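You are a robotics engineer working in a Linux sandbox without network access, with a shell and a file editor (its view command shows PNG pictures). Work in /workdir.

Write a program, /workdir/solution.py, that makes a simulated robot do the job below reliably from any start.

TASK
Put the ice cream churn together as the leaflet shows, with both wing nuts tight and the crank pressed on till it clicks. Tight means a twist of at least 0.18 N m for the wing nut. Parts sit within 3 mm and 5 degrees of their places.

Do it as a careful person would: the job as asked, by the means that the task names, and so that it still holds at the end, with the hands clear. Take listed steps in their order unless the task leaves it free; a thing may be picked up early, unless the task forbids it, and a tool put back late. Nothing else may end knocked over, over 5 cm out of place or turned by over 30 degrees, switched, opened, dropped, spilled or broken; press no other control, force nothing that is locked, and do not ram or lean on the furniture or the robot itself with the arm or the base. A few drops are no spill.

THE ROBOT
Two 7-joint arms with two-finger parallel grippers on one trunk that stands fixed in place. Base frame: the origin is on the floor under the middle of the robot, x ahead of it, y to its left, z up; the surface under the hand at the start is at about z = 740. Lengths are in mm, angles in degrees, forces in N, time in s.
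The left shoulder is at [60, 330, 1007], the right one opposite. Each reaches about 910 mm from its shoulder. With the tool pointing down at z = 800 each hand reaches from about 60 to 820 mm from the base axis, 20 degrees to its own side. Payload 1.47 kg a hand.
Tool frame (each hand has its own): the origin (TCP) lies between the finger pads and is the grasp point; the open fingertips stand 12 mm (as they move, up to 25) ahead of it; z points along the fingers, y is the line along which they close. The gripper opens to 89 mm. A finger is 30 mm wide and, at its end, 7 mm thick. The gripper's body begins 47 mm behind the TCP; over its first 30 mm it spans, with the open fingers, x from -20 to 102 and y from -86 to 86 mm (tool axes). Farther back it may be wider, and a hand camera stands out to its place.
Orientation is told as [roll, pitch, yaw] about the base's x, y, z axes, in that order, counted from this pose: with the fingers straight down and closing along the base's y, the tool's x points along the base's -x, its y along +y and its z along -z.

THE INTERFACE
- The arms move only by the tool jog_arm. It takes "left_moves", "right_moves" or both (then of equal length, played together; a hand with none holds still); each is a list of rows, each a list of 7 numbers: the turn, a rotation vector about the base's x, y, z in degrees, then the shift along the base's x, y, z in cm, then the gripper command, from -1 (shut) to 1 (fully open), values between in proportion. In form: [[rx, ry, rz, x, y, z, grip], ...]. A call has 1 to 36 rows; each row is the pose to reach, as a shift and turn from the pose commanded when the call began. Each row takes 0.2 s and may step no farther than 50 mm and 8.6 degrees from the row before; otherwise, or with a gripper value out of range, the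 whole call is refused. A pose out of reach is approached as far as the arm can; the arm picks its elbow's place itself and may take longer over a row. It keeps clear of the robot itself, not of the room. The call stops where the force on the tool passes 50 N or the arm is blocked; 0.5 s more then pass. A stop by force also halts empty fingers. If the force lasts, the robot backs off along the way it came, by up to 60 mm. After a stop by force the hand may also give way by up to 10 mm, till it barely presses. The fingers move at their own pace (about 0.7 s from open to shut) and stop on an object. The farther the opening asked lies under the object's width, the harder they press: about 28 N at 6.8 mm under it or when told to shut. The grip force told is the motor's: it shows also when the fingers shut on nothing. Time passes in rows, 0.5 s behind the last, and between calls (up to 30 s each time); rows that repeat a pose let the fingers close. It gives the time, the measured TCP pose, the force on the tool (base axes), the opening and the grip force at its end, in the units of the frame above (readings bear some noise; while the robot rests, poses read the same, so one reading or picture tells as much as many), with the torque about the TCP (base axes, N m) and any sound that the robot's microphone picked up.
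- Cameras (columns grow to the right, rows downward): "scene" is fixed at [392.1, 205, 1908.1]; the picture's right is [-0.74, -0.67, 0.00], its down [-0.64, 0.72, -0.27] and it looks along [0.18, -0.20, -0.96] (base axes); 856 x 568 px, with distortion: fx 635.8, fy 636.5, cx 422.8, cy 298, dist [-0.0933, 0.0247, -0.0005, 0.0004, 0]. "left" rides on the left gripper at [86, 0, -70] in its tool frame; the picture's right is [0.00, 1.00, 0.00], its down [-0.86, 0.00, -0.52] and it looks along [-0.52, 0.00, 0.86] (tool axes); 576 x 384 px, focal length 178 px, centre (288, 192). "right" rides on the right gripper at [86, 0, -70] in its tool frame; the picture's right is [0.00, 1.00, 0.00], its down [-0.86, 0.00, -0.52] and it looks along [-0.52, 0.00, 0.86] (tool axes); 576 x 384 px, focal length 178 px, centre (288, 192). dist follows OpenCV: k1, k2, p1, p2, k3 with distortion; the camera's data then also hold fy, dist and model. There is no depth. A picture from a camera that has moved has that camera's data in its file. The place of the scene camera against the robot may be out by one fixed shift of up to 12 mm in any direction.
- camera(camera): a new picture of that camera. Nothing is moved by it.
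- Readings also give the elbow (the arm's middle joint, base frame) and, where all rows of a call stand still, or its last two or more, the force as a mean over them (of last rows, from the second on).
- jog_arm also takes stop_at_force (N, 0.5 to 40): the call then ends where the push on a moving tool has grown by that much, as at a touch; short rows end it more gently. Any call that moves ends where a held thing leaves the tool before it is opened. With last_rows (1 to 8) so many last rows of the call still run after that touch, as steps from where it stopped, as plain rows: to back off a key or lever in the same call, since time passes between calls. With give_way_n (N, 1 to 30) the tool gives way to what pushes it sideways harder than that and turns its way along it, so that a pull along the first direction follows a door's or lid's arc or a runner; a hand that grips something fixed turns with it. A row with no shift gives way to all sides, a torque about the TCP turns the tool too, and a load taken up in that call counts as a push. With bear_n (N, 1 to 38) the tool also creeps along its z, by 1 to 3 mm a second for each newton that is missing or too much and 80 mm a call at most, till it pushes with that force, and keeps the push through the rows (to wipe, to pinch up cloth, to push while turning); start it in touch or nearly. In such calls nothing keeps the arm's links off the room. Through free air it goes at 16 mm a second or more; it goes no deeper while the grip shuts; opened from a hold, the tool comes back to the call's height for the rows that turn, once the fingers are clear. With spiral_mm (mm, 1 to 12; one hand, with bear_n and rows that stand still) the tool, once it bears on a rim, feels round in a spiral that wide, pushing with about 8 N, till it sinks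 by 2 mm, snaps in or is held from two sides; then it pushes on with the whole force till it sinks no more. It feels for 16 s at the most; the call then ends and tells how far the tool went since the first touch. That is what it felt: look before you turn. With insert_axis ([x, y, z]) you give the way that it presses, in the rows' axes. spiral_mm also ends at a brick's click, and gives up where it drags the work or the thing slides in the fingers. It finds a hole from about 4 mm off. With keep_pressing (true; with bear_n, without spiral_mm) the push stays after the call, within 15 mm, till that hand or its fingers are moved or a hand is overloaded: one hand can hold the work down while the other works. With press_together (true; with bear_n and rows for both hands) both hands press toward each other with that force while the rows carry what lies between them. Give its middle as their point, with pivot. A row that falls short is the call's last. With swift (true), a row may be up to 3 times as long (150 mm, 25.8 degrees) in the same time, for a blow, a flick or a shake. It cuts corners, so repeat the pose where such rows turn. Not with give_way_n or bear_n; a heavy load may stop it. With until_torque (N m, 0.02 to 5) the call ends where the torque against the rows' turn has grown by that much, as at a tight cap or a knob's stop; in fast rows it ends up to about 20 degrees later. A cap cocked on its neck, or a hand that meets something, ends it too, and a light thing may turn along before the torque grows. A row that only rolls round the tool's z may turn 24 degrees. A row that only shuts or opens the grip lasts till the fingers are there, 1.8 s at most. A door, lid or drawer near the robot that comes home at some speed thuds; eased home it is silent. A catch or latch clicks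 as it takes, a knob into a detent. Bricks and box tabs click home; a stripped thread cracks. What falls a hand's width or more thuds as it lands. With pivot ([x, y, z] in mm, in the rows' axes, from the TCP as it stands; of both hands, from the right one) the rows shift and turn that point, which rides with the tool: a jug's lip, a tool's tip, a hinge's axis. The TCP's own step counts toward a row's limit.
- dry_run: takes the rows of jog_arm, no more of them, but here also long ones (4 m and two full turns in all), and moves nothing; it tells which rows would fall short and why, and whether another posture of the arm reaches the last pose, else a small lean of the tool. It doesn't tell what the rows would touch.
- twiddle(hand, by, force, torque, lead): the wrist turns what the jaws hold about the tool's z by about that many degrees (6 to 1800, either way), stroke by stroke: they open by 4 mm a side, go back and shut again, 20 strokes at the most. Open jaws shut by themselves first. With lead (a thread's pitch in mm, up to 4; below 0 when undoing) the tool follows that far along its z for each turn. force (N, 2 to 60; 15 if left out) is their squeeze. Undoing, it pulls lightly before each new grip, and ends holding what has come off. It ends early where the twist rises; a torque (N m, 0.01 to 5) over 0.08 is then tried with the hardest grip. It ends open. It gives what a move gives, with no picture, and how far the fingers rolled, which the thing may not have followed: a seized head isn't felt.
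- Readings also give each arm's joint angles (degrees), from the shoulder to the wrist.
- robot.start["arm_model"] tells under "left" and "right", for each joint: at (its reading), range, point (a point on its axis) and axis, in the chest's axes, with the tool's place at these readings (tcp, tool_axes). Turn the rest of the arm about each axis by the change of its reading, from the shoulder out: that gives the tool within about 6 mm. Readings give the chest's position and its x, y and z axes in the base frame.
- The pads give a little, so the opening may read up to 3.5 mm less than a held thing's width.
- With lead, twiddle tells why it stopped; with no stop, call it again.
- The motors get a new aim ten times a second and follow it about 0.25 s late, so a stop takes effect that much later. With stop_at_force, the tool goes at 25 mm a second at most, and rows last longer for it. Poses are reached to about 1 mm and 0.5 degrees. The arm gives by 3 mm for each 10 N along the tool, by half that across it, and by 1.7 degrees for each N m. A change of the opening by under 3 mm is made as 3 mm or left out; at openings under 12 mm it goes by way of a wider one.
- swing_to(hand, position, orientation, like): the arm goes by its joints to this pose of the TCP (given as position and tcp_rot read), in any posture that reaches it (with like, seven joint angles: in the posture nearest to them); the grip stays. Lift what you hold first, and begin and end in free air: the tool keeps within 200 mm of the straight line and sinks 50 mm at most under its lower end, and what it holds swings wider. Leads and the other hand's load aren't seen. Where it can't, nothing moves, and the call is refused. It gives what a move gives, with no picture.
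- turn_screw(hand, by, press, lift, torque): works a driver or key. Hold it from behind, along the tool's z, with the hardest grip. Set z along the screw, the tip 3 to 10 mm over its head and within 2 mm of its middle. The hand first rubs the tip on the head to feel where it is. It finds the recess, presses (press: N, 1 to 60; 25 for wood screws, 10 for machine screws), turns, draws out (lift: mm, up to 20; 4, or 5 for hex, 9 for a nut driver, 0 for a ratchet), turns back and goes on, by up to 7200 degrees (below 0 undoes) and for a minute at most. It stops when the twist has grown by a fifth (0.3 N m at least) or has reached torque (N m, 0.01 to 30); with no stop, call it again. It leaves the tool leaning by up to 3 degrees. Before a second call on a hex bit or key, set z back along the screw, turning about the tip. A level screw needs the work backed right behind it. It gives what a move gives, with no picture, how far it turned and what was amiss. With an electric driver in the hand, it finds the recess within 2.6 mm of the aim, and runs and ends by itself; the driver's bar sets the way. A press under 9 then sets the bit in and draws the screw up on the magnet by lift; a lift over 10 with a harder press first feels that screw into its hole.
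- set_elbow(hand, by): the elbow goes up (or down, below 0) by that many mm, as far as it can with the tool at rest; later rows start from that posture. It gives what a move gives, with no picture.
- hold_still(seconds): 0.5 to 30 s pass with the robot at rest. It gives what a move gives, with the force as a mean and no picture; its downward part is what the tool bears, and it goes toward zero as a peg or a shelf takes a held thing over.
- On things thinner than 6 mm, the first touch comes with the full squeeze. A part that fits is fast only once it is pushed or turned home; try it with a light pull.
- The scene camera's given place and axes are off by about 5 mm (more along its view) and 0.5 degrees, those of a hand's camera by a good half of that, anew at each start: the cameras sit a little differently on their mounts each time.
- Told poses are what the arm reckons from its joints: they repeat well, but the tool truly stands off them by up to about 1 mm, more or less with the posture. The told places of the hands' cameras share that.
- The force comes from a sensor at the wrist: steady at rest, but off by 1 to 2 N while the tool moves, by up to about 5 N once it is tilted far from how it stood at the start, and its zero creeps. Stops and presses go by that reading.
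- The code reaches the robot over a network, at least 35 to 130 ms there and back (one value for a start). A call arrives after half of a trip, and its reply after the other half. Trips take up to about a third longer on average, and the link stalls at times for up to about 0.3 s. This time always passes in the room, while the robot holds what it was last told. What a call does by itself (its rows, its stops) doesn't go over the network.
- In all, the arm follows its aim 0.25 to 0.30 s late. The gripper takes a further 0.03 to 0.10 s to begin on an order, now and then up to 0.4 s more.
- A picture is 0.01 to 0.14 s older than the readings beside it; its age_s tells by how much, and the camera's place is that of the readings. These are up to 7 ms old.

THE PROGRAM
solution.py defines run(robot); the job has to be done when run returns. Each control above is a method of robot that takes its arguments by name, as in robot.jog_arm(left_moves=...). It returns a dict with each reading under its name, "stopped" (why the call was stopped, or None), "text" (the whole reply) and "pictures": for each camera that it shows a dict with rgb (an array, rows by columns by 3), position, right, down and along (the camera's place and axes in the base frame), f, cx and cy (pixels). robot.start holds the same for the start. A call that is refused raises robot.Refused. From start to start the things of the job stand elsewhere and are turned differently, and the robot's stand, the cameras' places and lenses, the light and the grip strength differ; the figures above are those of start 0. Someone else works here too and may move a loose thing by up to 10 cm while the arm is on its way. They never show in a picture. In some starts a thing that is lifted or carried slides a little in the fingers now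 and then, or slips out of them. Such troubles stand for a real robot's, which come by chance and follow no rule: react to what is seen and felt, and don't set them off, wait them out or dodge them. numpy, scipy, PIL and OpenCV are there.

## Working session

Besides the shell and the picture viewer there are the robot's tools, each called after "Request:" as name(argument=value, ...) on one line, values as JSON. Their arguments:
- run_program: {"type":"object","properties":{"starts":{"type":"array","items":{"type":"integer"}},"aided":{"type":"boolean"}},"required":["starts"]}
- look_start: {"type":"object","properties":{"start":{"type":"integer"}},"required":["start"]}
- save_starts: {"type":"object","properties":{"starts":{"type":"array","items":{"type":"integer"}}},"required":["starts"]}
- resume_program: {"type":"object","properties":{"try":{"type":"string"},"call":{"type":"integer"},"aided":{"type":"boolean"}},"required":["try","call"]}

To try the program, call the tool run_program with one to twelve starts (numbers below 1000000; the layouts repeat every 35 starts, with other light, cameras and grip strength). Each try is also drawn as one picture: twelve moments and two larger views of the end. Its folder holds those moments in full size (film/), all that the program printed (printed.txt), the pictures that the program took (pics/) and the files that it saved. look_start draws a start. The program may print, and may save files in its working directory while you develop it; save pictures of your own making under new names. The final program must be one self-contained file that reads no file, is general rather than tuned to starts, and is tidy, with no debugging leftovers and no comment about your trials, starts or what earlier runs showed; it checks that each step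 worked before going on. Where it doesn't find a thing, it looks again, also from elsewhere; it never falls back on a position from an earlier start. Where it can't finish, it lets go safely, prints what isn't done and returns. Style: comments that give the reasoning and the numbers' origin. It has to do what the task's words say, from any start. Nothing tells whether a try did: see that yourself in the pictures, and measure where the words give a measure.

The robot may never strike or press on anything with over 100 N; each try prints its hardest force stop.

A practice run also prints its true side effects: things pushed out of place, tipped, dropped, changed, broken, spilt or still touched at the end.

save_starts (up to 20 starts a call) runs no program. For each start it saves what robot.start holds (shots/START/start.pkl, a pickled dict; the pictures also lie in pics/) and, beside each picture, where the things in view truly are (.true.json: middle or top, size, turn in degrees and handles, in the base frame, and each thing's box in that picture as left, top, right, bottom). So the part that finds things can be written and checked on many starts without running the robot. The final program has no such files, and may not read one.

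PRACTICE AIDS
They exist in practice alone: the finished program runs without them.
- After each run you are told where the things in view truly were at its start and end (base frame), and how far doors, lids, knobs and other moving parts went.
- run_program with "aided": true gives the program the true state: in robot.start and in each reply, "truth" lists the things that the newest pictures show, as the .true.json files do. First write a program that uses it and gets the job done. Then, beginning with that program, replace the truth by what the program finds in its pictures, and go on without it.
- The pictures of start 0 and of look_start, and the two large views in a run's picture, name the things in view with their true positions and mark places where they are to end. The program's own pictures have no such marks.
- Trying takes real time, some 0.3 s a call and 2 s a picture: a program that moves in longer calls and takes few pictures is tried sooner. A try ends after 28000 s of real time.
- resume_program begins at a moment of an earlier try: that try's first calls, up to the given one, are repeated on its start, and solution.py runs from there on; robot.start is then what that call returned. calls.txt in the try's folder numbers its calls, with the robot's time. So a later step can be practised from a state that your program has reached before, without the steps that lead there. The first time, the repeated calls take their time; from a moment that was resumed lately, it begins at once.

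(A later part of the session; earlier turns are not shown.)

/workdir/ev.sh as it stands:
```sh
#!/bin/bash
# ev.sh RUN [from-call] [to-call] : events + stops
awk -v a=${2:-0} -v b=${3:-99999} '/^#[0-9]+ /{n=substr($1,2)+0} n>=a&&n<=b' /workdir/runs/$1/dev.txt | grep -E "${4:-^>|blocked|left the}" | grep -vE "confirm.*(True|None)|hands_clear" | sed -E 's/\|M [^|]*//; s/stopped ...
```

```bash
cd /workdir && cat src/70_job*
```

```text
# ---------------------------------------------------------------- the job

# Places of the TCP (x, y to the hand's own side, z, azimuth) from which the work top is surveyed.
# The second set looks from other sides, and behind the pail.
STATIONS = [[(330, 280, 1000, 0), (520, 110, 1000, 0), (690, 270, 1000, 0)],
            [(400, 40, 980, -40), (450, 480, 980, 30), (680, 400, 1000, 20), (720, 170, 1020, -70)]]
TIGHT = 0.27                # N m: half as much again as is asked, for the sensor's noise


class Job:
    def __init__(self, robot):
        self.room = Room()
        self.arms = [Arm(robot, side) for side in ("left", "right")]
        self.robot = robot
        self.tightened = []
        self.drawn = np.zeros(3)                # how far the robot has slid the pail

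    # ------------------------------------------------------------ moving about

    def lifts(self, arm, poses):
        """How much each pose must be raised for the hand and its load to pass well over all things."""
        points = np.einsum("nij,kj->nki", poses[:, :3, :3], arm.skin()) + poses[:, None, :3, 3]
        heights = np.maximum(self.room.heights(but=arm.part)[-1], TABLE) + 15
        return np.maximum((heights[cell_of(points)] - points[..., 2]).max(1), 0)

    def travel(self, arm, goal):
        """Go to a pose in an arc over whatever stands between, with the other arm out of the way."""
        for other in self.arms:
            if other is not arm and goal is not arm.home:
                self.park(other)
        poses = np.array([arm.aim, *arm.way(arm.aim, goal, arm.wound)])
        if arm.part and arm.part.shape is NUT:
            poses = self.round_the_pail(poses)
        run = np.r_[0, np.cumsum(length(np.diff(poses[:, :2, 3], axis=0)))]
        poses[:, 2, 3] += (self.lifts(arm, poses) - 0.6 * np.abs(run - run[:, None])).max(1)
        arm.go(goal, poses)

    def round_the_pail(self, poses):
        """Bend a way round the front of the pail: a nut that fell in there could not be got out."""
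        axis = self.room.pail.pose[:2, 3]
        poses = np.repeat(poses, max(1, 12 // len(poses)), axis=0)
        ends = axis - poses[[0, -1], :2, 3]
        angle, radius = np.linspace(*azimuth(ends), len(poses)), np.linspace(*length(ends), len(poses))
        radius[1:-1] = np.maximum(radius[1:-1], 150)
        poses[:, :2, 3] = axis - radius[:, None] * np.array([heading(a)[:2] for a in angle])
        return poses

    def park(self, arm):
        if length(arm.aim[:3, 3] - arm.home[:3, 3]) > 5:
            self.travel(arm, arm.home)
            arm.unwind()

    def clear_of_things(self, arm, T):
        return shifted(T, self.lifts(arm, T[None])[0] * UP)

    # ------------------------------------------------------------ looking

    def look_at(self, place, height, way=90):
        """Two pictures of a place, from either side along a way: from straight above, too little shows."""
        arm = self.arms[int(place[1] < 0)]
        az, views = arm.outward(place), []
        for aside in (-80 * arm.sign, 80 * arm.sign):
            spot = place - 70 * heading(az) - aside * heading(az + way)
            goal = self.clear_of_things(arm, pose(attitude(az, 20), (*spot[:2], height)))
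            while not np.isfinite(arm.strain(goal[:3, :3], goal[:3, 3])):
                goal = shifted(goal, 15 * unit((500, 250 * arm.sign, 1000) - goal[:3, 3]))
            self.travel(arm, goal)
            views.append(arm.picture())
        self.room.follow(views)
        return views

    def survey(self, stations, move):
        """Pictures of the whole work top: a list for each hand."""
        groups = []
        for arm in self.arms:
            groups.append([])
            for x, y, z, az in stations:
                move(arm, pose(attitude(az * arm.sign, 20), (x, y * arm.sign, z)))
                groups[-1].append(arm.picture())
            move(arm, arm.home)
        return groups

    def first_look(self):
        """Find all the things, and from them where the cameras sit."""
        room = self.room
        for arm in self.arms:
            arm.go(arm.home)                    # the hands start high above everything
            arm.unwind()
        groups = self.survey(STATIONS[0], Arm.go)
        for arm, views in zip(self.arms, groups):
            calibrate([views], [], (14, 10, 6, 4, 2, 1.5))
            arm.table_colour = table_colour(views)
            for view in views:
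                view.table_colour = arm.table_colour
        views = groups[0] + groups[1]
        room.map_table(views)
        # Large things first, so that bits of them are not taken for small ones.
        for thing in sorted(room.things, key=lambda thing: -thing.shape.radius):
            room.find(thing, views, rests=thing.rests[:1])
        calibrate(groups, [thing for thing in room.things if thing.seen], (4, 3, 2, 1.5))
        for arm, views in zip(self.arms, groups):
            arm.mount = views[0].mount
        right, left = (part for part in room.parts if part.shape is NUT)
        if right.seen and left.seen and right.middle[1] > left.middle[1]:
            right.pose, left.pose = left.pose, right.pose

    def look_for(self, thing):
        """Search round the place where a thing was last, then ever wider."""
        room = self.room
        if thing.pose is not None:
            views = []
            for way in (90, 0):
                views += self.look_at(thing.middle, 1000, way)
                if self.lies_on_churn(thing, views) or room.find(thing, views, within=250):
                    return
        views = []
        for stations in STATIONS:
            views += sum(self.survey(stations, self.travel), [])
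            room.map_table(views)
            if room.find(thing, views) or room.find(thing, views, everywhere=True):
                return

    def lies_on_churn(self, part, views):
        """Whether a part that was let go of or lost over the churn is still on it."""
        room = self.room
        if part is room.pail or not room.pail.seen or length((part.pose - room.pail.pose)[:2, 3]) > 130:
            return False
        seat = room.pail.pose @ part.seat
        yaws = range(0, 180, 30) if part.shape is NUT else [azimuth(part.pose[:3, 0])]
        return room.find_on_churn(part, views, [part.pose] + [pose(spin(z=yaw), seat[:3, 3]) for yaw in yaws])

    def locate(self, part):
        """Make sure of where the part is, and of where the things round it are."""
        room = self.room
        for _ in range(3):
            for thing in room.things:
                if not thing.seen and (thing.pose is not None or thing in (part, room.pail)):
                    self.look_for(thing)
                    if not thing.seen:
                        thing.pose = None
                        if thing in (part, room.pail):
                            raise Setback(f"the {thing.name} is not to be seen")
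            if part.mounted:
                return
            views = self.look_at(part.middle, 940)
            if part.seen and part.on_table:
                # From near by, the attitudes that it can rest in are told apart.
                room.find(part, views, within=12)
            if all(thing.seen or thing.pose is None for thing in room.things):
                return
        if not (part.seen and room.pail.seen):
            raise Setback("it is not where it seemed to be")

    def check_hold(self, arm):
        """Measure how the part sits in the fingers, as it may have slid. Returns the picture."""
        view, shape = arm.picture(), arm.part.shape
        T, between = view.tool @ arm.hold, apply(view.tool, (0, 0, 12))
        found = []
        for sag in (0, 4, 8, 13):
            # The pads leave it free to shift in their plane and to turn about their normal.
            guess = fit(shape, shifted(T, -sag * UP), [view], [3, 0.7, 3, 1, 4, 1.5], view.tool[:3, :3],
                        (8, 5, 3, 2, 1.5), about=between)
            found.append((agreement(shape, guess, view)[0] - sag / 200, guess))
        mark, T = max(found, key=lambda f: f[0])
        if mark > FAIR:
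            arm.hold = inverse(view.tool) @ T
        return view

    # ------------------------------------------------------------ taking and putting

    def take(self, part, move):
        arm, pinch, hold = move.arm, move.pinch, inverse(move.pick) @ part.pose
        arm.open(opening_for(pinch))
        self.travel(arm, self.clear_of_things(arm, shifted(move.pick, 35 * UP)))
        part.seen = self.room.confirm(part, [arm.picture()]) is not False
        pick = part.pose @ inverse(hold)
        if not part.seen or length((pick - move.pick)[:3, 3]) > 6:
            raise Setback("it has been moved")
        arm.go(pose(pick[:3, :3], (*pick[:2, 3], arm.aim[2, 3])))
        # Where the tips must get right down to the table, they feel for it and rise to their height.
        closed, opened = (apply(pick, hand_skin(w)[0])[:, 2].min() - TABLE for w in (pinch.width, opening_for(pinch)))
        if closed < 2:
            arm.feel(shifted(pick, -(opened + 2.5) * UP), 4, step=2)
            arm.go(shifted(arm.pose, opened * UP))
        else:
            arm.feel(pick, 6)
        if abs(arm.pose[2, 3] - pick[2, 3]) > 3:
            arm.failed.append(pick)
            raise Setback("the fingers came down on something")
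        arm.open(0)
        # The pads give by up to 3.5 mm.
        if not -5 < arm.opening - pinch.width < 3:
            arm.failed.append(pick)
            raise Setback("the fingers did not close on it")
        hold = inverse(arm.pose) @ part.pose
        hold[1, 3] -= apply(hold, pinch.centre)[1]                  # the fingers have centred it
        arm.part, arm.hold, arm.held_width = part, hold, arm.opening
        arm.go(shifted(arm.aim, 40 * UP))

    def release(self, arm):
        """Open the fingers and draw them back."""
        part, arm.part = arm.part, None
        if part:
            part.pose = arm.pose @ arm.hold
        arm.open(arm.opening + 18)
        arm.go(shifted(arm.aim, 45 * unit(UP - arm.aim[:3, 2])))

    def set_down(self, arm, target):
        """Put the held part on the table."""
        self.travel(arm, shifted(target, 30 * UP) @ inverse(arm.hold))
        self.check_hold(arm)
        put = target @ inverse(arm.hold)
        if apply(put, hand_skin(round(arm.opening))[1])[:, 2].min() < TABLE + 3:
            put = shifted(arm.aim, -30 * UP)                        # no room to make up for a slide
        arm.go(shifted(put, 15 * UP))
        arm.feel(shifted(put, -5 * UP), 3, step=2)
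        self.release(arm)

    def line_up(self, arm, seat, height):
        """Bring the held part to that height over its seat, by what its camera shows of both."""
        room = self.room
        view = self.check_hold(arm)
        covers = [(arm.part.shape, view.tool @ arm.hold)]
        if room.confirm(room.pail, [view], covers) is False and not room.find(room.pail, [view], within=130):
            room.pail.seen = False
            raise Setback("the pail has been moved")
        goal = shifted(room.pail.pose @ seat, height * UP) @ inverse(arm.hold)
        arm.go(pose(goal[:3, :3], (*goal[:2, 3], max(goal[2, 3], arm.aim[2, 3]))))
        arm.go(goal)

    def insert(self, arm, target):
        """Lower the held part into its seat. Its depth at the touch tells whether it went in."""
        room, part = self.room, arm.part
        seat = inverse(room.pail.pose) @ target
        above = max(room.churn_top() + 20 - target[2, 3], part.entry + 12)
        self.travel(arm, shifted(target, above * UP) @ inverse(arm.hold))
        self.line_up(arm, seat, part.entry + 10)
        offsets = [(0, 0, 0)] * 2 + [r * heading(a + 30 * r) for r in (1.5, 3) for a in range(0, 360, 90)]
        for offset in offsets:
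            self.line_up(arm, shifted(seat, offset), part.entry + 5)
            home = room.pail.pose @ shifted(seat, offset) @ inverse(arm.hold)
            # A nut is only set on its stud: more than 3 N would push it through the fingers.
            arm.feel(shifted(home, -4 * UP), 2.5 if part.shape is NUT else 7, step=2 if part.entry < 20 else 4)
            if arm.pose[2, 3] - home[2, 3] > 2 and part.shape is not NUT:
                self.work_in(arm, home)
            if arm.pose[2, 3] - home[2, 3] < 2.5:
                return
            arm.go(shifted(arm.aim, (home[2, 3] + part.entry + 10 - arm.aim[2, 3]) * UP))
        raise Setback("it does not go in")

    def work_in(self, arm, home):
        """Push on while twisting to and fro: that frees a part that has caught on a chamfer."""
        twist = 0.5 if arm.part.shape is BRIDGE else 4
        start, foot = arm.aim, apply(arm.aim, arm.hold[:3, 3])
        depth = min(start[2, 3] - home[2, 3] + 5, 16)
        if not arm.jog([nudge(-depth * k / 24 * UP, (0, 0, twist * np.sin(k * np.pi / 2)), foot) @ start
                        for k in range(1, 25)], stop_at_force=15):
            arm.feel(shifted(home, -5 * UP), 7)
        arm.go(pose(start[:3, :3], arm.pose[:3, 3]))

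    def press_home(self, arm):
        """Press the crank harder and harder until it clicks."""
        for force in (15, 24, 32, 40):
            if not arm.sounds:
                arm.feel(shifted(arm.aim, -(0.3 * force + 5) * UP), force, step=0.7)
        arm.go(arm.pose)
        if not arm.sounds:
            raise Setback("it did not click")

    def advance(self, part):
        """One pick and put towards mounting the part."""
        self.locate(part)
        if part.mounted:
            return
        move = Planner(self.room, self.arms, part).next_move(part.pose)
        if not move:
            return self.draw_pail_nearer()
        arm, origin = move.arm, part.pose
        self.take(part, move)
        try:
            if move.mounts:
                arm.sounds = ""
                self.insert(arm, move.target)
                if part.shape is CRANK:
                    self.press_home(arm)
                self.release(arm)
                part.seen = self.lies_on_churn(part, [arm.picture()])
            else:
                self.set_down(arm, move.target)
        except Setback:
            if arm.part:
                arm.failed.append(move.put)
                self.set_down(arm, origin)
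            raise
        if angles_of(move.put)[1] > 45:
            self.park(arm)

    # ------------------------------------------------------------ the pail

    def slide_pail(self, shift):
        """Slide the pail over the table by its near wall."""
        pail = self.room.pail
        self.look_at(pail.middle, 1020)
        if not pail.seen:
            raise Setback("the pail has been moved")
        arm = self.arms[int(pail.middle[1] < 0)]
        wall = apply(pail.pose, (0, -(PAIL_RIM + PAIL_MOUTH) / 2, PAIL_HEIGHT - 10))
        pick = pose(attitude(azimuth(pail.pose[:3, 1]) - 90 * arm.sign, 0), wall + tip_ahead(9) * UP)
        arm.open(25)
        self.travel(arm, self.clear_of_things(arm, pick))
        if arm.feel(pick, 6):
            raise Setback("the fingers came down on something")
        arm.open(0)
        if not 4 < arm.opening < 13:
            raise Setback("the fingers did not close on the pail")
        arm.feel(shifted(pick, shift), 20)
        shift = (arm.pose - pick)[:3, 3] * (1, 1, 0)
        self.room.place(pail, shifted(pail.pose, shift))
        self.drawn += shift
        self.release(arm)
        self.look_at(pail.middle, 1020)

    def draw_pail_nearer(self):
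        """Make room behind the pail and bring it into better reach, by the way that is most free."""
        if length(self.drawn) > 110:
            raise Setback("there is no way to reach it")
        centre = self.room.pail.pose[:3, 3]
        loose = np.vstack([p.pose[:3, 3] + (500, 0, 0) if p.mounted else apply(p.pose, p.shape.corners)
                           for p in self.room.parts if p.seen])
        self.slide_pail(max((40 * heading(angle) for angle in (180, 160, 200, 140, 220)),
                            key=lambda shift: min(length((loose - centre - shift)[:, :2]).min(), 95)))

    # ------------------------------------------------------------ the wing nuts

    def tighten(self, nut):
        """Turn a nut down by its wings, half a turn at a time, until it is tight."""
        room = self.room
        # The fingertips stay 6 mm over the top of the hub.
        grip = apply(nut.pose, (0, 0, 12 + tip_ahead(4)))
        arm = min(self.arms, key=lambda arm: length(grip - arm.shoulder))
        end = arm.outward(grip) - 90
        if not np.isfinite(arm.strain(attitude(end, 0), grip + 25 * UP)):
            return self.draw_pail_nearer()
        az = end + 10 + (azimuth(nut.pose[:3, 0]) - end - 10) % 180
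        arm.open(44)
        self.travel(arm, pose(attitude(az, 0), grip + 25 * UP))
        if room.confirm(room.pail, [arm.picture()], least=SURE) is False:
            room.pail.seen = False
            raise Setback("the pail has been moved")
        grip = apply(nut.pose, (0, 0, 12 + tip_ahead(4)))
        arm.go(pose(attitude(az, 0), grip + 20 * UP))
        if arm.feel(pose(attitude(az, 0), grip), 5):
            raise Setback("the fingers came down on something")
        for _ in range(24):
            zero = arm.reading("moment")[2]
            arm.open(0)
            if not 1.5 < arm.opening < 8:
                raise Setback("the fingers did not close on the wings")
            # The thread's pitch is 1 mm.
            start, grip = grip, grip - (az - end) / 360 * UP
            stopped = arm.jog(arm.way(arm.aim, pose(attitude(end, 0), grip), az), until_torque=0.1)
            az = end
            if stopped:
                # The twist now grows by 0.01 N m a degree: go on in small steps.
                az = end + wrap(angles_of(arm.pose)[0] - end - 90) + 90
                for _ in range(15):
                    az -= 3
                    arm.jog([pose(attitude(az, 0), grip)] * 2)
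                    if arm.reading("moment")[2] - zero > TIGHT:
                        self.tightened.append(nut)
                        nut.seat = shifted(nut.seat, (0, 0, 145 - nut.seat[2, 3]))
                        room.join(nut, pose(spin(z=az)))
                        return self.release(arm)
            arm.open(44)
            az = end + 10 + (az - end - 10) % 180
            arm.go(pose(attitude(az, 0), grip))
        raise Setback("it turns without getting tight")

    # ------------------------------------------------------------ the whole

    def persist(self, part, done, step, tries):
        """Repeat a step until it is done; False if the tries run out."""
        for _ in range(tries):
            if done():
                break
            try:
                step(part)
            except (Setback, self.robot.Refused) as trouble:
                print(f"{part.name}: {trouble}")
                self.hands_clear()
        return done()

    def hands_clear(self):
        for arm in self.arms:
            with contextlib.suppress(Setback, self.robot.Refused):
                if length(arm.aim[:3, 3] - arm.home[:3, 3]) > 5:
                    self.release(arm)
            with contextlib.suppress(Setback, self.robot.Refused):
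                self.park(arm)

    def assemble(self):
        self.first_look()
        for part in self.room.parts:
            if not self.persist(part, lambda: part.mounted, self.advance, 14):
                return
            if part.shape is NUT and not self.persist(part, lambda: part in self.tightened, self.tighten, 6):
                return
        # Things may end 50 mm out of place at most.
        self.persist(self.room.pail, lambda: length(self.drawn) < 44, lambda _: self.slide_pail(-self.drawn), 3)


def run(robot):
    job = Job(robot)
    try:
        job.assemble()
    finally:
        job.hands_clear()
    undone = [f"the {part.name} is not {'tight' if part.mounted else 'on'}" for part in job.room.parts
              if not part.mounted or (part.shape is NUT and part not in job.tightened)]
    print("Not done: " + "; ".join(undone) if undone else "The churn is put together.")
```

```bash
cd /workdir && cat src/30_vision* src/40_search*
```

```text
# ---------------------------------------------------------------- pictures

# The hand camera as the robot's description gives it, in the tool frame (columns: right, down, along).
CAMERA_MOUNT = pose(spin(y=-31.13) @ spin(z=90), (86.4, 0, -70))


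def ramp(value, zero, one):
    return np.clip((value - zero) / (one - zero), 0, 1)


def sample(image, pixels, method=cv2.INTER_LINEAR):
    """Values of an image at fractional pixels (... x 2); zero outside of it."""
    flat = np.asarray(pixels, np.float32).reshape(-1, 2)
    rows = -(-len(flat) // 1024)
    grid = np.resize(flat, (rows, 1024, 2))              # OpenCV limits a map's width and height
    values = cv2.remap(image, grid, None, method).reshape(rows * 1024, -1)[:len(flat)]
    return values.reshape(pixels.shape[:-1] + image.shape[2:])


class View:
    """A picture from a hand's camera, with what is needed to lay shapes over it."""

    def __init__(self, picture, tcp, opening):
        # The camera's told axes are finer than the tool's told angles, so they give the tool's turn.
        axes = np.array([picture["right"], picture["down"], picture["along"]]).T
        self.tool = pose(Rotation.from_matrix(axes @ CAMERA_MOUNT[:3, :3].T).as_matrix(), tcp)
        self.rgb = picture["rgb"].astype(np.float32)
        self.focal = picture["f"]
        self.centre = np.array([picture["cx"], picture["cy"]]) - 0.5
        self.size = np.array(self.rgb.shape[1::-1])
        self.opening = opening
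        self.hand = hand_shape(round(opening))
        self.table_colour = None
        self.cache = {}
        self.set_mount(CAMERA_MOUNT)

    def set_mount(self, mount):
        self.mount, self.camera = mount, self.tool @ mount
        self.eye = self.camera[:3, 3]
        self.to_camera = inverse(self.camera)
        self.clear = self.uncovered([])

    def uncovered(self, covers):
        """Pixels that show neither the hand nor one of the covers, given as (shape, pose)."""
        clear = np.ones(self.rgb.shape[:2], np.uint8)
        for shape, T in [(self.hand, self.tool), *covers]:
            for solid in shape.solids:
                outline = self.project(apply(T, solid)).round().astype(np.int32)
                cv2.fillConvexPoly(clear, cv2.convexHull(outline), 0)
        return cv2.erode(clear, np.ones((5, 5), np.uint8), borderValue=0).astype(np.float32)

    def project(self, points):
        q = apply(self.to_camera, points)
        return q[..., :2] / np.maximum(q[..., 2:], 5) * self.focal + self.centre

    def pixel_size(self, points):
        return np.maximum(apply(self.to_camera, points)[..., 2], 5) / self.focal

    def sees(self, points):
        return sample(self.clear, self.project(points)) > 0.99

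    def on_table(self):
        """Where each pixel's ray meets the plane of the work top."""
        u, v = np.meshgrid(*(np.arange(n) for n in self.size))
        rays = np.dstack([(u - self.centre[0]), (v - self.centre[1]), np.full(u.shape, self.focal)])
        rays = rays @ self.camera[:3, :3].T
        return self.eye + rays * (TABLE - self.eye[2]) / np.minimum(rays[..., 2:], -1e-3)

    def logs(self):
        """Logarithms of the colours: their differences do not depend on how bright the light is."""
        return np.log(cv2.GaussianBlur(self.rgb, (0, 0), 0.7) + 12)

    def colour(self):
        """Per pixel: brightness, red over green, and green over blue."""
        r, g, b = self.logs.transpose(2, 0, 1)
        return np.dstack([g, r - g, g - b])

    def tensor(self):
        """Per pixel: the gradient as a vector of twice its angle, and its square."""
        gx, gy = (cv2.Sobel(self.logs, -1, *d, scale=1 / 8) for d in ((1, 0), (0, 1)))
        return np.dstack([(gx * gx - gy * gy).mean(2), (2 * gx * gy).mean(2), (gx * gx + gy * gy).mean(2)])

    def edge_field(self, blur):
        """Direction of the edges within about blur pixels; weak in clutter and on plain ground."""
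        if blur not in self.cache:
            t = self.tensor / (self.tensor[..., 2:] + 0.02 ** 2)       # 2 % a pixel is well over the grain
            t = cv2.GaussianBlur(t, (0, 0), blur)
            self.cache[blur] = t[..., :2] / (t[..., 2:] + 0.3 / blur)
        return self.cache[blur]

    def likeness(self, material):
        """How well each pixel's colour, taken against the work top's, suits a material (0 to 1)."""
        if material not in self.cache:
            light, red, yellow = (self.colour - self.table_colour).transpose(2, 0, 1)
            value = {"blue": lambda: ramp(-red, 0.1, 0.25) * ramp(-yellow, 0.15, 0.3),
                     "red": lambda: ramp(red - yellow, 0.25, 0.5),
                     "brass": lambda: ramp(yellow, 0.12, 0.4) * ramp(red - yellow, 0.25, 0.0),
                     "wood": lambda: ramp(red, 0.08, 0.2) * ramp(yellow, -0.2, 0.0),
                     "hollow": lambda: ramp(light, -0.25, -0.7),
                     "steel": lambda: ramp(np.abs(red + 0.03), 0.3, 0.15) * ramp(yellow, 0.35, 0.2)}
            self.cache[material] = value[material]().astype(np.float32)
        return self.cache[material]

    def find_edges(self, pixels, normals, reach):
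        """For each pixel: how far along its normal the likeliest edge lies, and its strength."""
        steps = np.arange(-reach - 1, reach + 1.01, 0.25)
        along = np.c_[-normals[:, 1], normals[:, 0]]
        line = pixels[:, None] + steps[:, None] * normals[:, None]
        profile = sum(sample(self.rgb, line + side * along[:, None], cv2.INTER_CUBIC)
                      for side in (-0.7, 0, 0.7)) / 3
        slope = length(profile[:, 4:] - profile[:, :-4])
        before, here, after, steps = slope[:, :-2], slope[:, 1:-1], slope[:, 2:], steps[3:-3]
        field = sample(self.edge_field(0.6), line[:, 3:-3])
        agrees = (field[..., 0] * (normals[:, :1] ** 2 - normals[:, 1:] ** 2)
                  + field[..., 1] * 2 * normals[:, :1] * normals[:, 1:]) / (length(field) + 1e-3)
        peaks = here * (here > before) * (here >= after) * (agrees > 0.6)       # within 27 degrees
        # A faint edge near by is preferred to a strong one far off.
        k = (np.sqrt(peaks) * np.exp(-0.5 * (steps / (0.6 * reach)) ** 2)).argmax(1)
        a, b, c = (v[np.arange(len(k)), k] for v in (before, here, after))
        offset = steps[k] + 0.25 * np.clip(0.5 * (a - c) / np.minimum(a - 2 * b + c, -1e-6), -1, 1)
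        return offset, peaks[np.arange(len(k)), k]


def outline_in(view, shape, T, covers=()):
    """Points and tangents of the edges of a shape that the view shows, in the shape's frame."""
    k = shape.visible_edges(apply(inverse(T), view.eye))
    points = apply(T, shape.edge[k])
    pixels = view.project(points)
    shown = ((pixels > 4) & (pixels < view.size - 5)).all(1)
    for cover, place in [(view.hand, view.tool), *covers]:
        local = inverse(place)
        # Grown a little, so that the cover's own outline is not taken for the shape's.
        margin = 1.0 if cover is view.hand else 0.3
        shown[shown] = ~cover.hides(apply(local, points[shown]), apply(local, view.eye), margin)
    return shape.edge[k[shown]], shape.tangent[k[shown]]


def normals_in(view, points, tangents):
    pixels = view.project(points)
    along = unit(view.project(points + 0.1 * tangents) - pixels)
    return pixels, np.c_[-along[:, 1], along[:, 0]]


def adjust(sightings, spread, reaches):
    """The numbers that lay projected edges on the pictures' edges, by robust least squares.

    sightings(x) lists (view, carry, points, tangents), where carry(x) takes the points to the base
    frame. spread is what each number is expected to be off by; reaches are in pixels.
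    """
    spread = np.array(spread, float)
    x = np.zeros(len(spread))
    for reach in reaches:
        matches = []
        for view, carry, points, tangents in sightings(x):
            if len(points) > 3:
                T = carry(x)
                pixels, normals = normals_in(view, apply(T, points), tangents @ T[:3, :3].T)
                offset, strength = view.find_edges(pixels, normals, reach)
                matches.append((view, carry, points, normals, (pixels * normals).sum(1) + offset, strength))
        if not matches:
            break

        def misses(y):
            return np.concatenate([(view.project(apply(carry(y), points)) * normals).sum(1) - target
                                   for view, carry, points, normals, target, _ in matches])

        trust = ramp(np.concatenate([m[-1] for m in matches]), 3, 25)       # grey levels a pixel
        start, first = x, misses(x)
        slopes = np.array([(misses(x + 0.01 * d) - first) / 0.01 for d in np.eye(len(x))]).T
        for _ in range(4):
            miss = first + slopes @ (x - start)
            # Neighbouring samples share their errors, hence a whole pixel as each one's spread.
            weight = trust / (1 + (miss / (0.3 * reach)) ** 2) ** 2
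            normal = (slopes.T * weight) @ slopes + np.diag(1 / spread ** 2)
            x = x - np.linalg.solve(normal, slopes.T @ (weight * miss) + x / spread ** 2)
    return x


def nudge(shift, turn, pivot):
    """A small motion: a rotation vector about a pivot, then a shift."""
    R = spin(*turn)
    return pose(R, pivot - R @ pivot + shift)


def fit(shape, T, views, spread, axes=np.eye(3), reaches=(5, 4, 3, 2, 1.5), covers=(), about=None):
    """Refine a shape's pose. spread: mm along and degrees about the given axes."""
    pivot = apply(T, shape.middle) if about is None else about

    def moved(x):
        return nudge(axes @ x[:3], axes @ x[3:], pivot) @ T

    return moved(adjust(lambda x: [(v, moved, *outline_in(v, shape, moved(x), covers)) for v in views],
                        spread, reaches))


@functools.lru_cache(None)
def pad_outline(opening):
    """Points and tangents of the finger pads' outline; farther back the links join it."""
    pads = Shape([("hand", s) for s in finger_solids(opening)[::5]], spacing=0.7)
    eye = CAMERA_MOUNT[:3, 3]
    k = pads.visible_edges(eye)
    a, b = (((eye - pads.edge[k]) * n[k]).sum(1) > 0 for n in (pads.normal_a, pads.normal_b))
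    k = k[(a != b) & (pads.edge[k, 2] > tip_ahead(opening) - 22)]
    return pads.edge[k], pads.tangent[k]


def calibrate(groups, things, reaches):
    """Correct the mounts of the cameras that took each group of views, and the things' poses.

    A camera sits some mm and tenths of a degree off its told place. Its own fingers show the
    shift; things on the table, seen from several places, show the turn.
    """
    count = len(groups)

    def error(x, k):
        return nudge(x[6 * k:6 * k + 3], x[6 * k + 3:6 * k + 6], CAMERA_MOUNT[:3, 3])

    def place(x, j):
        dx, dy, turn = x[6 * count + 3 * j:][:3]
        return nudge((dx, dy, 0), (0, 0, turn), things[j].middle) @ things[j].pose

    def carry(view, k, j, x):
        return view.tool @ inverse(error(x, k)) @ (np.eye(4) if j is None else inverse(view.tool) @ place(x, j))

    sightings = []
    for k, views in enumerate(groups):
        for view in views:
            sightings.append((view, functools.partial(carry, view, k, None), *pad_outline(view.opening)))
            for j, thing in enumerate(things):
                covers = [(other.shape, other.pose) for other in things if other is not thing]
                points, tangents = outline_in(view, thing.shape, thing.pose, covers)
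                sightings.append((view, functools.partial(carry, view, k, j), points[::2], tangents[::2]))
    turn = 0.5 if things else 0.25
    x = adjust(lambda x: sightings, [4, 4, 4, turn, turn, turn] * count + [5, 5, 5] * len(things), reaches)
    for thing, T in [(thing, place(x, j)) for j, thing in enumerate(things)]:
        thing.pose = T
    for k, views in enumerate(groups):
        for view in views:
            view.set_mount(error(x, k) @ view.mount)


# ---------------------------------------------------------------- finding things

def near_work(view):
    """Pixels that look at the stretch of work top right in front of the robot."""
    x, y, _ = view.on_table().transpose(2, 0, 1)
    return (view.clear > 0) & (np.abs(x - 540) < 210) & (np.abs(y) < 450)


def table_colour(views):
    """The work top's colour in one camera: that of most plain pixels."""
    plain = [near_work(v) & (cv2.GaussianBlur(v.tensor[..., 2], (0, 0), 2) < 0.012 ** 2) for v in views]
    return np.median(np.vstack([v.colour[p] for v, p in zip(views, plain)]), axis=0).astype(np.float32)


def bare_table(view):
    """Pixels of bare work top: plain, of its hue, and broadly joined to the stretch near the robot."""
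    if "bare" not in view.cache:
        light, red, yellow = (view.colour - view.table_colour).transpose(2, 0, 1)
        tint = cv2.GaussianBlur(view.colour[..., 1:], (0, 0), 1.2)
        tint_change = sum(cv2.Sobel(tint, -1, *d, scale=1 / 8) ** 2 for d in ((1, 0), (0, 1))).sum(2)
        # Shadows are softer than any outline, and they hardly change the tint.
        plain = (view.tensor[..., 2] < 0.04 ** 2) & (tint_change < 0.016 ** 2) & (view.clear > 0)
        plain &= (np.abs(red) < 0.19) & (np.abs(yellow) < 0.25) & (light > -1.4)
        patches, _ = ndimage.label(ndimage.binary_erosion(plain, iterations=5, border_value=1))
        sizes = np.bincount(patches[near_work(view)], minlength=1)
        broad = np.isin(patches, np.nonzero(sizes[1:] > 500)[0] + 1)
        view.cache["bare"] = ndimage.binary_dilation(broad, iterations=9, mask=plain)
    return view.cache["bare"]


def rough_scores(shape, turn, places, view, clear, step):
    """How well the shape, so turned, suits the view with its origin at each place; NaN if unseen."""
    ways, edges, faces = shape.aspects
    middles = places + turn @ shape.middle
    aspect = (((view.eye - middles) @ turn) @ ways.T).argmax(1)
    R = (view.to_camera[:3, :3] @ turn).astype(np.float32)
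    origins = apply(view.to_camera, places).astype(np.float32)[:, None]

    def rays(points):
        q = (points.astype(np.float32) @ R.T)[aspect] + origins
        return q[..., :2] / np.maximum(q[..., 2:], 5)

    ray = rays(shape.edge[edges])
    tangent = (shape.tangent[edges].astype(np.float32) @ R.T)[aspect]
    tx, ty = (tangent[..., i] - ray[..., i] * tangent[..., 2] for i in (0, 1))
    blur = np.clip(round(0.3 * step / np.median(view.pixel_size(middles)), 0), 1, 4)
    pixels = ray * view.focal + view.centre
    field, seen = sample(view.edge_field(blur), pixels), sample(clear, pixels)
    agrees = (field[..., 0] * (ty * ty - tx * tx) - field[..., 1] * 2 * tx * ty) / (tx * tx + ty * ty + 1e-9)
    outline = (agrees * seen).sum(1) / np.maximum(seen.sum(1), 1)

    pixels = rays(shape.face[faces]) * view.focal + view.centre
    shown = sample(clear, pixels)
    colour = sum((sample(view.likeness(m), pixels) * (shape.material[faces] == m)[aspect] * shown).sum(1)
                 for m in set(shape.material)) / np.maximum(shown.sum(1), 1)
    return np.where(seen.mean(1) > 0.6, outline + 0.6 * colour, np.nan)


def agreement(shape, T, view, covers=()):
    """Share of the shape's edges that the picture has, its colours' likeness, and the share in view."""
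    points, tangents = outline_in(view, shape, T, covers)
    if len(points) < 10:
        return 0.0, 0.0, 0.0
    eye = apply(inverse(T), view.eye)
    shown = len(points) / len(shape.visible_edges(eye))
    tangents = tangents @ T[:3, :3].T
    points = apply(T, points)
    offset, strength = view.find_edges(*normals_in(view, points, tangents), 1.5)
    weight = length(np.cross(tangents, unit(points - view.eye)))
    edges = np.average(ramp(strength, 1.5, 6) * ramp(np.abs(offset), 1.4, 0.5), weights=weight)
    k = shape.visible_faces(eye)
    k = k[view.sees(apply(T, shape.face[k]))]
    for cover, place in covers:
        k = k[~cover.hides(apply(inverse(place) @ T, shape.face[k]), apply(inverse(place), view.eye))]
    pixels, materials = view.project(apply(T, shape.face[k])), shape.material[k]
    colours = [sample(view.likeness(m), pixels[materials == m]).mean()
               for m in set(materials) if (materials == m).mean() > 0.03]
    return edges, min(colours, default=0.0), shown


def support(shape, T, views, covers=()):
    """How well the pictures bear out a pose (0 to 1), from the best two that show it; None if none does."""
    marks = [edges * ramp(colour, 0.05, 0.4) * ramp(shown, 0.2, 0.8) for edges, colour, shown
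             in (agreement(shape, T, view, covers) for view in views) if shown > 0.5]
    return np.mean(sorted(marks)[-2:]) if marks else None


def fit_on_table(part, T, views, covers=()):
    """Refine place and heading. The height gives a little, as the arm's own reckoning may be off."""
    T = part.resting(T[:3, :3], apply(T, part.shape.middle))
    return fit(part.shape, T, views, [30, 30, 0.3, 0.01, 0.01, 20], covers=covers)


def search(part, views, places, rests, step, covers=(), tries=5):
    """The best poses of a part resting with its middle near one of the places: (support, pose)."""
    shape, found = part.shape, []
    masks = [view.uncovered(covers) for view in views]
    for rest in rests:
        period = part.period if abs(rest[2, 2]) > 0.999 else 360
        count = max(1, round(period / min(20, 75 * step / shape.radius)))
        guesses = []
        for yaw in np.arange(count) * period / count:
            T = part.resting(spin(z=yaw) @ rest, np.zeros(2))
            origins = np.c_[places, np.zeros(len(places))] + T[:3, 3]
            scores = np.array([rough_scores(shape, T[:3, :3], origins, view, clear, step)
                               for view, clear in zip(views, masks)])
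            # A likeness in several views counts for more than one in a single view.
            scores = np.nansum(scores, axis=0) / (np.isfinite(scores).sum(0) + 0.3)
            guesses += [(scores[k], pose(T[:3, :3], origins[k])) for k in np.argsort(-scores)[:12]]
        tried = []
        for score, T in sorted(guesses, key=lambda g: -g[0]):
            corners = apply(T, shape.corners[::7])
            if score <= 0 or len(tried) == tries:
                break
            if all(length(corners - other).max() > min(0.7 * shape.radius, 25) for other in tried):
                tried.append(corners)
                T = fit_on_table(part, T, views, covers)
                found.append((support(shape, T, views, covers) or 0.0, T))
    return sorted(found, key=lambda f: -f[0])
```

```bash
cd /workdir && ls runs | tail -30; cat layouts.txt | head -50
```

```text
018_start2
019_start38
019_start42
019_start44
019_start61
019_start62
019_start69
020_start41
020_start43
020_start45
020_start46
020_start47
020_start48
020_start49
020_start50
020_start51
020_start52
020_start53
020_start54
021_start2
021_start4
021_start41
022_start0
022_start1
022_start2
022_start24
022_start41
022_start5
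022_start7
022_start9
0 [446.2, 672.6, 1006.3] [575.1, -332.8, 1030.0] [0.0, -0.1, 1007.0] [ 392.1  205.  1908.1] (568, 856, 3) 635.8
     can lid [579.0, 209.0, 752.0] [82.0, 82.0, 25.0] 76.0 0 [740.0, 765.0] {}
     crank [689.0, -212.0, 752.0] [86.0, 24.0, 44.0] 106.0 88 [738.0, 766.0] {}
     cream can [753.0, 233.0, 792.0] [72.0, 72.0, 105.0] -37.0 0 [740.0, 845.0] {}
     dasher [591.0, 313.0, 809.0] [62.0, 62.0, 138.0] 73.0 0 [740.0, 878.0] {}
     gear bridge [478.0, -16.0, 761.0] [224.0, 54.0, 42.0] 69.0 0 [740.0, 782.0] {}
     ice cream pail [655.0, 0.0, 816.0] [224.0, 164.0, 152.0] -90.0 0 [740.0, 891.0] {}
     wing nut [680.0, -325.0, 747.0] [34.0, 14.0, 22.0] -80.0 90 [740.0, 754.0] {}
     wing nut [826.0, -259.0, 747.0] [34.0, 14.0, 22.0] 85.0 90 [740.0, 754.0] {}
1 [456.0, 79.4, 1030.8] [378.3, -266.3, 1123.5] [0.2, -0.1, 1007.0] [ 418.7 -190.1 1806. ] (568, 856, 3) 588.5
     can lid [482.0, -165.0, 752.0] [82.0, 82.0, 25.0] 3.0 0 [740.0, 765.0] {}
     crank [592.0, -262.0, 752.0] [86.0, 24.0, 44.0] -18.0 88 [738.0, 766.0] {}
     cream can [736.0, 109.0, 792.0] [72.0, 72.0, 105.0] 33.0 0 [740.0, 845.0] {}
     dasher [505.0, 118.0, 809.0] [62.0, 62.0, 138.0] 49.0 0 [740.0, 878.0] {}
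     gear bridge [692.0, -387.0, 761.0] [224.0, 54.0, 42.0] -90.0 0 [740.0, 782.0] {}
     ice cream pail [655.0, -100.0, 816.0] [224.0, 164.0, 152.0] -90.0 0 [740.0, 891.0] {}
     wing nut [461.0, -1.0, 747.0] [34.0, 14.0, 22.0] -6.0 90 [740.0, 754.0] {}
     wing nut [612.0, -428.0, 747.0] [34.0, 14.0, 22.0] -23.0 90 [740.0, 754.0] {}
2 [438.4, 148.2, 1039.3] [333.3, -622.7, 1057.6] [-0.0, 0.1, 1007.0] [ 349.3 -156.8 1907. ] (568, 856, 3) 622.7
     can lid [633.0, 253.0, 752.0] [82.0, 82.0, 25.0] 144.0 0 [740.0, 765.0] {}
     crank [757.0, -362.0, 752.0] [86.0, 24.0, 44.0] -91.0 88 [738.0, 766.0] {}
     cream can [559.0, 86.0, 792.0] [72.0, 72.0, 105.0] 49.0 0 [740.0, 845.0] {}
     dasher [380.0, 177.0, 809.0] [62.0, 62.0, 138.0] 44.0 0 [740.0, 878.0] {}
     gear bridge [605.0, -358.0, 761.0] [224.0, 54.0, 42.0] -121.0 0 [740.0, 782.0] {}
     ice cream pail [605.0, -100.0, 816.0] [224.0, 164.0, 152.0] -90.0 0 [740.0, 891.0] {}
     wing nut [435.0, -72.0, 747.0] [34.0, 14.0, 22.0] -66.0 90 [740.0, 754.0] {}
     wing nut [764.0, -28.0, 747.0] [34.0, 14.0, 22.0] 41.0 90 [740.0, 754.0] {}
3 [381.3, 88.9, 1100.7] [328.3, -213.1, 1136.9] [0.1, -0.0, 1007.0] [ 229.8  -48.8 1851. ] (568, 856, 3) 686.1
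     can lid [613.0, 159.0, 752.0] [82.0, 82.0, 25.0] 155.0 0 [740.0, 765.0] {}
     crank [670.0, -277.0, 752.0] [86.0, 24.0, 44.0] 27.0 88 [738.0, 766.0] {}
     cream can [505.0, -25.0, 792.0] [72.0, 72.0, 105.0] 39.0 0 [740.0, 845.0] {}
     dasher [760.0, 277.0, 809.0] [62.0, 62.0, 138.0] 164.0 0 [740.0, 878.0] {}
     gear bridge [734.0, -447.0, 761.0] [224.0, 54.0, 42.0] -76.0 0 [740.0, 782.0] {}
     wing nut [464.0, -238.0, 747.0] [34.0, 14.0, 22.0] 44.0 90 [740.0, 754.0] {}
     wing nut [468.0, -172.0, 747.0] [34.0, 14.0, 22.0] -164.0 90 [740.0, 754.0] {}
4 [463.1, 653.0, 1047.9] [391.9, -246.1, 1114.1] [-0.1, -0.3, 1007.0] [ 232.2  152.4 1942.3] (568, 856, 3) 680.0
     can lid [492.0, 208.0, 752.0] [82.0, 82.0, 25.0] 128.0 0 [740.0, 765.0] {}
     crank [491.0, -359.0, 752.0] [86.0, 24.0, 44.0] -132.0 88 [738.0, 766.0] {}
     cream can [711.0, 125.0, 792.0] [72.0, 72.0, 105.0] -100.0 0 [740.0, 845.0] {}
     dasher [706.0, 283.0, 809.0] [62.0, 62.0, 138.0] 108.0 0 [740.0, 878.0] {}
     gear bridge [652.0, -324.0, 761.0] [224.0, 54.0, 42.0] -64.0 0 [740.0, 782.0] {}
     wing nut [410.0, -114.0, 747.0] [34.0, 14.0, 22.0] 122.0 90 [740.0, 754.0] {}
     wing nut [760.0, -295.0, 747.0] [34.0, 14.0, 22.0] 94.0 90 [740.0, 754.0] {}
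5 [353.0, 169.4, 1125.3] [375.5, -111.9, 1110.6] [0.1, -0.1, 1006.9] [ 353.8   -7.4 1841.4] (568, 856, 3) 535.6
     can lid [585.0, 217.0, 752.0] [82.0, 82.0, 25.0] -130.0 0 [740.0, 765.0] {}
     crank [358.0, -105.0, 752.0] [86.0, 24.0, 44.0] 24.0 88 [738.0, 766.0] {}
     cream can [457.0, 288.0, 792.0] [72.0, 72.0, 105.0] 31.0 0 [740.0, 845.0] {}
     dasher [537.0, 412.0, 809.0] [62.0, 62.0, 138.0] 15.0 0 [740.0, 878.0] {}
     gear bridge [714.0, -254.0, 761.0] [224.0, 54.0, 42.0] -65.0 0 [740.0, 782.0] {}
     ice cream pail [605.0, 0.0, 816.0] [224.0, 164.0, 152.0] -90.0 0 [740.0, 891.0] {}
```

```bash
cd /workdir && W=170 ./ev.sh 022_start1 0 200 | head -70; echo; cat runs/022_start1/printed.txt | head -40
```

```text
> find pail True max0.76 last0.46 wNone (654.8 -100.2 740.6) yaw-90 lean0.0 err -0.2 -0.2 0.6 t0 y-90 [5s]
> find bridge True max0.88 last0.38 wNone (692.5 -387.1 740.1) yaw90 lean0.0 err 0.5 -0.1 0.1 t0 y-90 [4s]
> find dasher True max0.70 last0.19 wNone (503.4 117.3 739.9) yaw49 lean0.0 err -1.6 -0.7 -0.1 t0 y49 [4s]
> find can True max0.91 last0.91 wNone (735.4 109.1 740.4) yaw9 lean0.0 err -0.6 0.1 1.0 t0 y33 
> find crank True max0.74 last0.00 wNone (568.9 -232.6 752.1) yaw-18 lean90.0 err 0.4 -1.4 0.1 t88 y-18 [5s]
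> find lid True max0.90 last0.90 wNone (482.0 -166.1 740.6) yaw-3 lean0.0 err -0.0 -1.1 1.1 t0 y3 
> find Rnut True max0.70 last0.38 wNone (461.5 9.3 747.0) yaw-5 lean90.0 err -0.5 -0.8 0.0 t90 y-6 [2s]
> find Lnut True max0.65 last0.37 wNone (616.4 -417.7 747.3) yaw-22 lean90.0 err 0.2 -0.0 0.3 t90 y-23 
> advance ===== can #18
> find can False max0.94 last0.89 w12  
> next_move can l M c2.4 az-33 t25>az-58 t25 px-7 d10.0 w72 [3s]
#30 83 l 14 |p 656.6 -102.0 1014.5|a -58.2 24.9 -0.2|F -0.2 0.0 -0.3|o 21.6|J 3 49 55 63 -35 60 -9|  14 (left hand): the held thing left the tool; the commanded pose is n
>!! can: it slipped out of the fingers
> advance ===== can #34
> look_for ===== can #34
> find_on_churn can False mounted False 
> find can False max0.30 last0.20 w250  [2s]
> find_on_churn can False mounted False 
> find can False max0.33 last0.15 w250  [4s]
> find can False max0.47 last0.25 wNone  [8s]
> find can True max0.60 last0.39 wNone (228.2 221.7 776.1) yaw-179 lean90.0 err -430.3 369.3 -35.9 t16 y4 [24s]
> find can False max0.53 last0.24 w12  
> next_move can r lean0@462,261 c3.6 az90 t-20>az30 t70 px0 d13.0 w72 
>!! can: the arm fell short
> advance ===== can #70
> find can False max0.49 last0.26 w12  
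> next_move can r lean0@462,261 c5.0 az90 t-20>az30 t70 px0 d13.0 w72 
>!! can: the arm fell short
> advance ===== can #84
> find can False max0.46 last0.18 w12  
> next_move can r lean0@462,261 c6.5 az90 t-20>az30 t70 px-0 d13.0 w72 
>!! can: the arm fell short
> advance ===== can #98
> find can False max0.47 last0.23 w12  
> next_move can r lean0@462,261 c8.0 az90 t-20>az30 t70 px-0 d13.0 w72 
>!! can: the arm fell short
> advance ===== can #111
> find can False max0.47 last0.25 w12  
> next_move can r lean0@462,261 c9.5 az90 t-20>az30 t70 px0 d13.0 w72 
>!! can: the arm fell short
> advance ===== can #124
> find can False max0.45 last0.23 w12  
> next_move can r lean0@462,261 c11.0 az90 t-20>az30 t70 px0 d13.0 w72 
>!! can: the arm fell short
> advance ===== can #137
> find can False max0.47 last0.21 w12  
> next_move can r lean0@462,261 c12.5 az90 t-20>az30 t70 px0 d13.0 w72 
>!! can: the arm fell short
> advance ===== can #150
> find can False max0.47 last0.18 w12  
> next_move can r lean0@462,261 c14.0 az90 t-20>az30 t70 px0 d13.0 w72 
>!! can: the arm fell short
> advance ===== can #163
> find can False max0.44 last0.17 w12  
> next_move can r lean0@462,261 c15.5 az90 t-20>az30 t70 px-0 d13.0 w72 
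>!! can: the arm fell short
> advance ===== can #177
> find can False max0.47 last0.19 w12  
> next_move can r lean0@462,261 c17.0 az90 t-20>az30 t70 px0 d13.0 w72 
>!! can: the arm fell short
> advance ===== can #191
> find can False max0.44 last0.26 w12  
> next_move can r lean0@462,261 c18.5 az90 t-20>az30 t70 px-0 d13.0 w72 
>!! can: the arm fell short

can: it slipped out of the fingers
can: the arm fell short
can: the arm fell short
can: the arm fell short
can: the arm fell short
can: the arm fell short
can: the arm fell short
can: the arm fell short
can: the arm fell short
can: the arm fell short
can: the arm fell short
can: the arm fell short
can: the arm fell short
can: it has been moved
Not done: the can is not on; the dasher is not on; the lid is not on; the bridge is not on; the right wing nut is not on; the left wing nut is not on; the crank is not on
```

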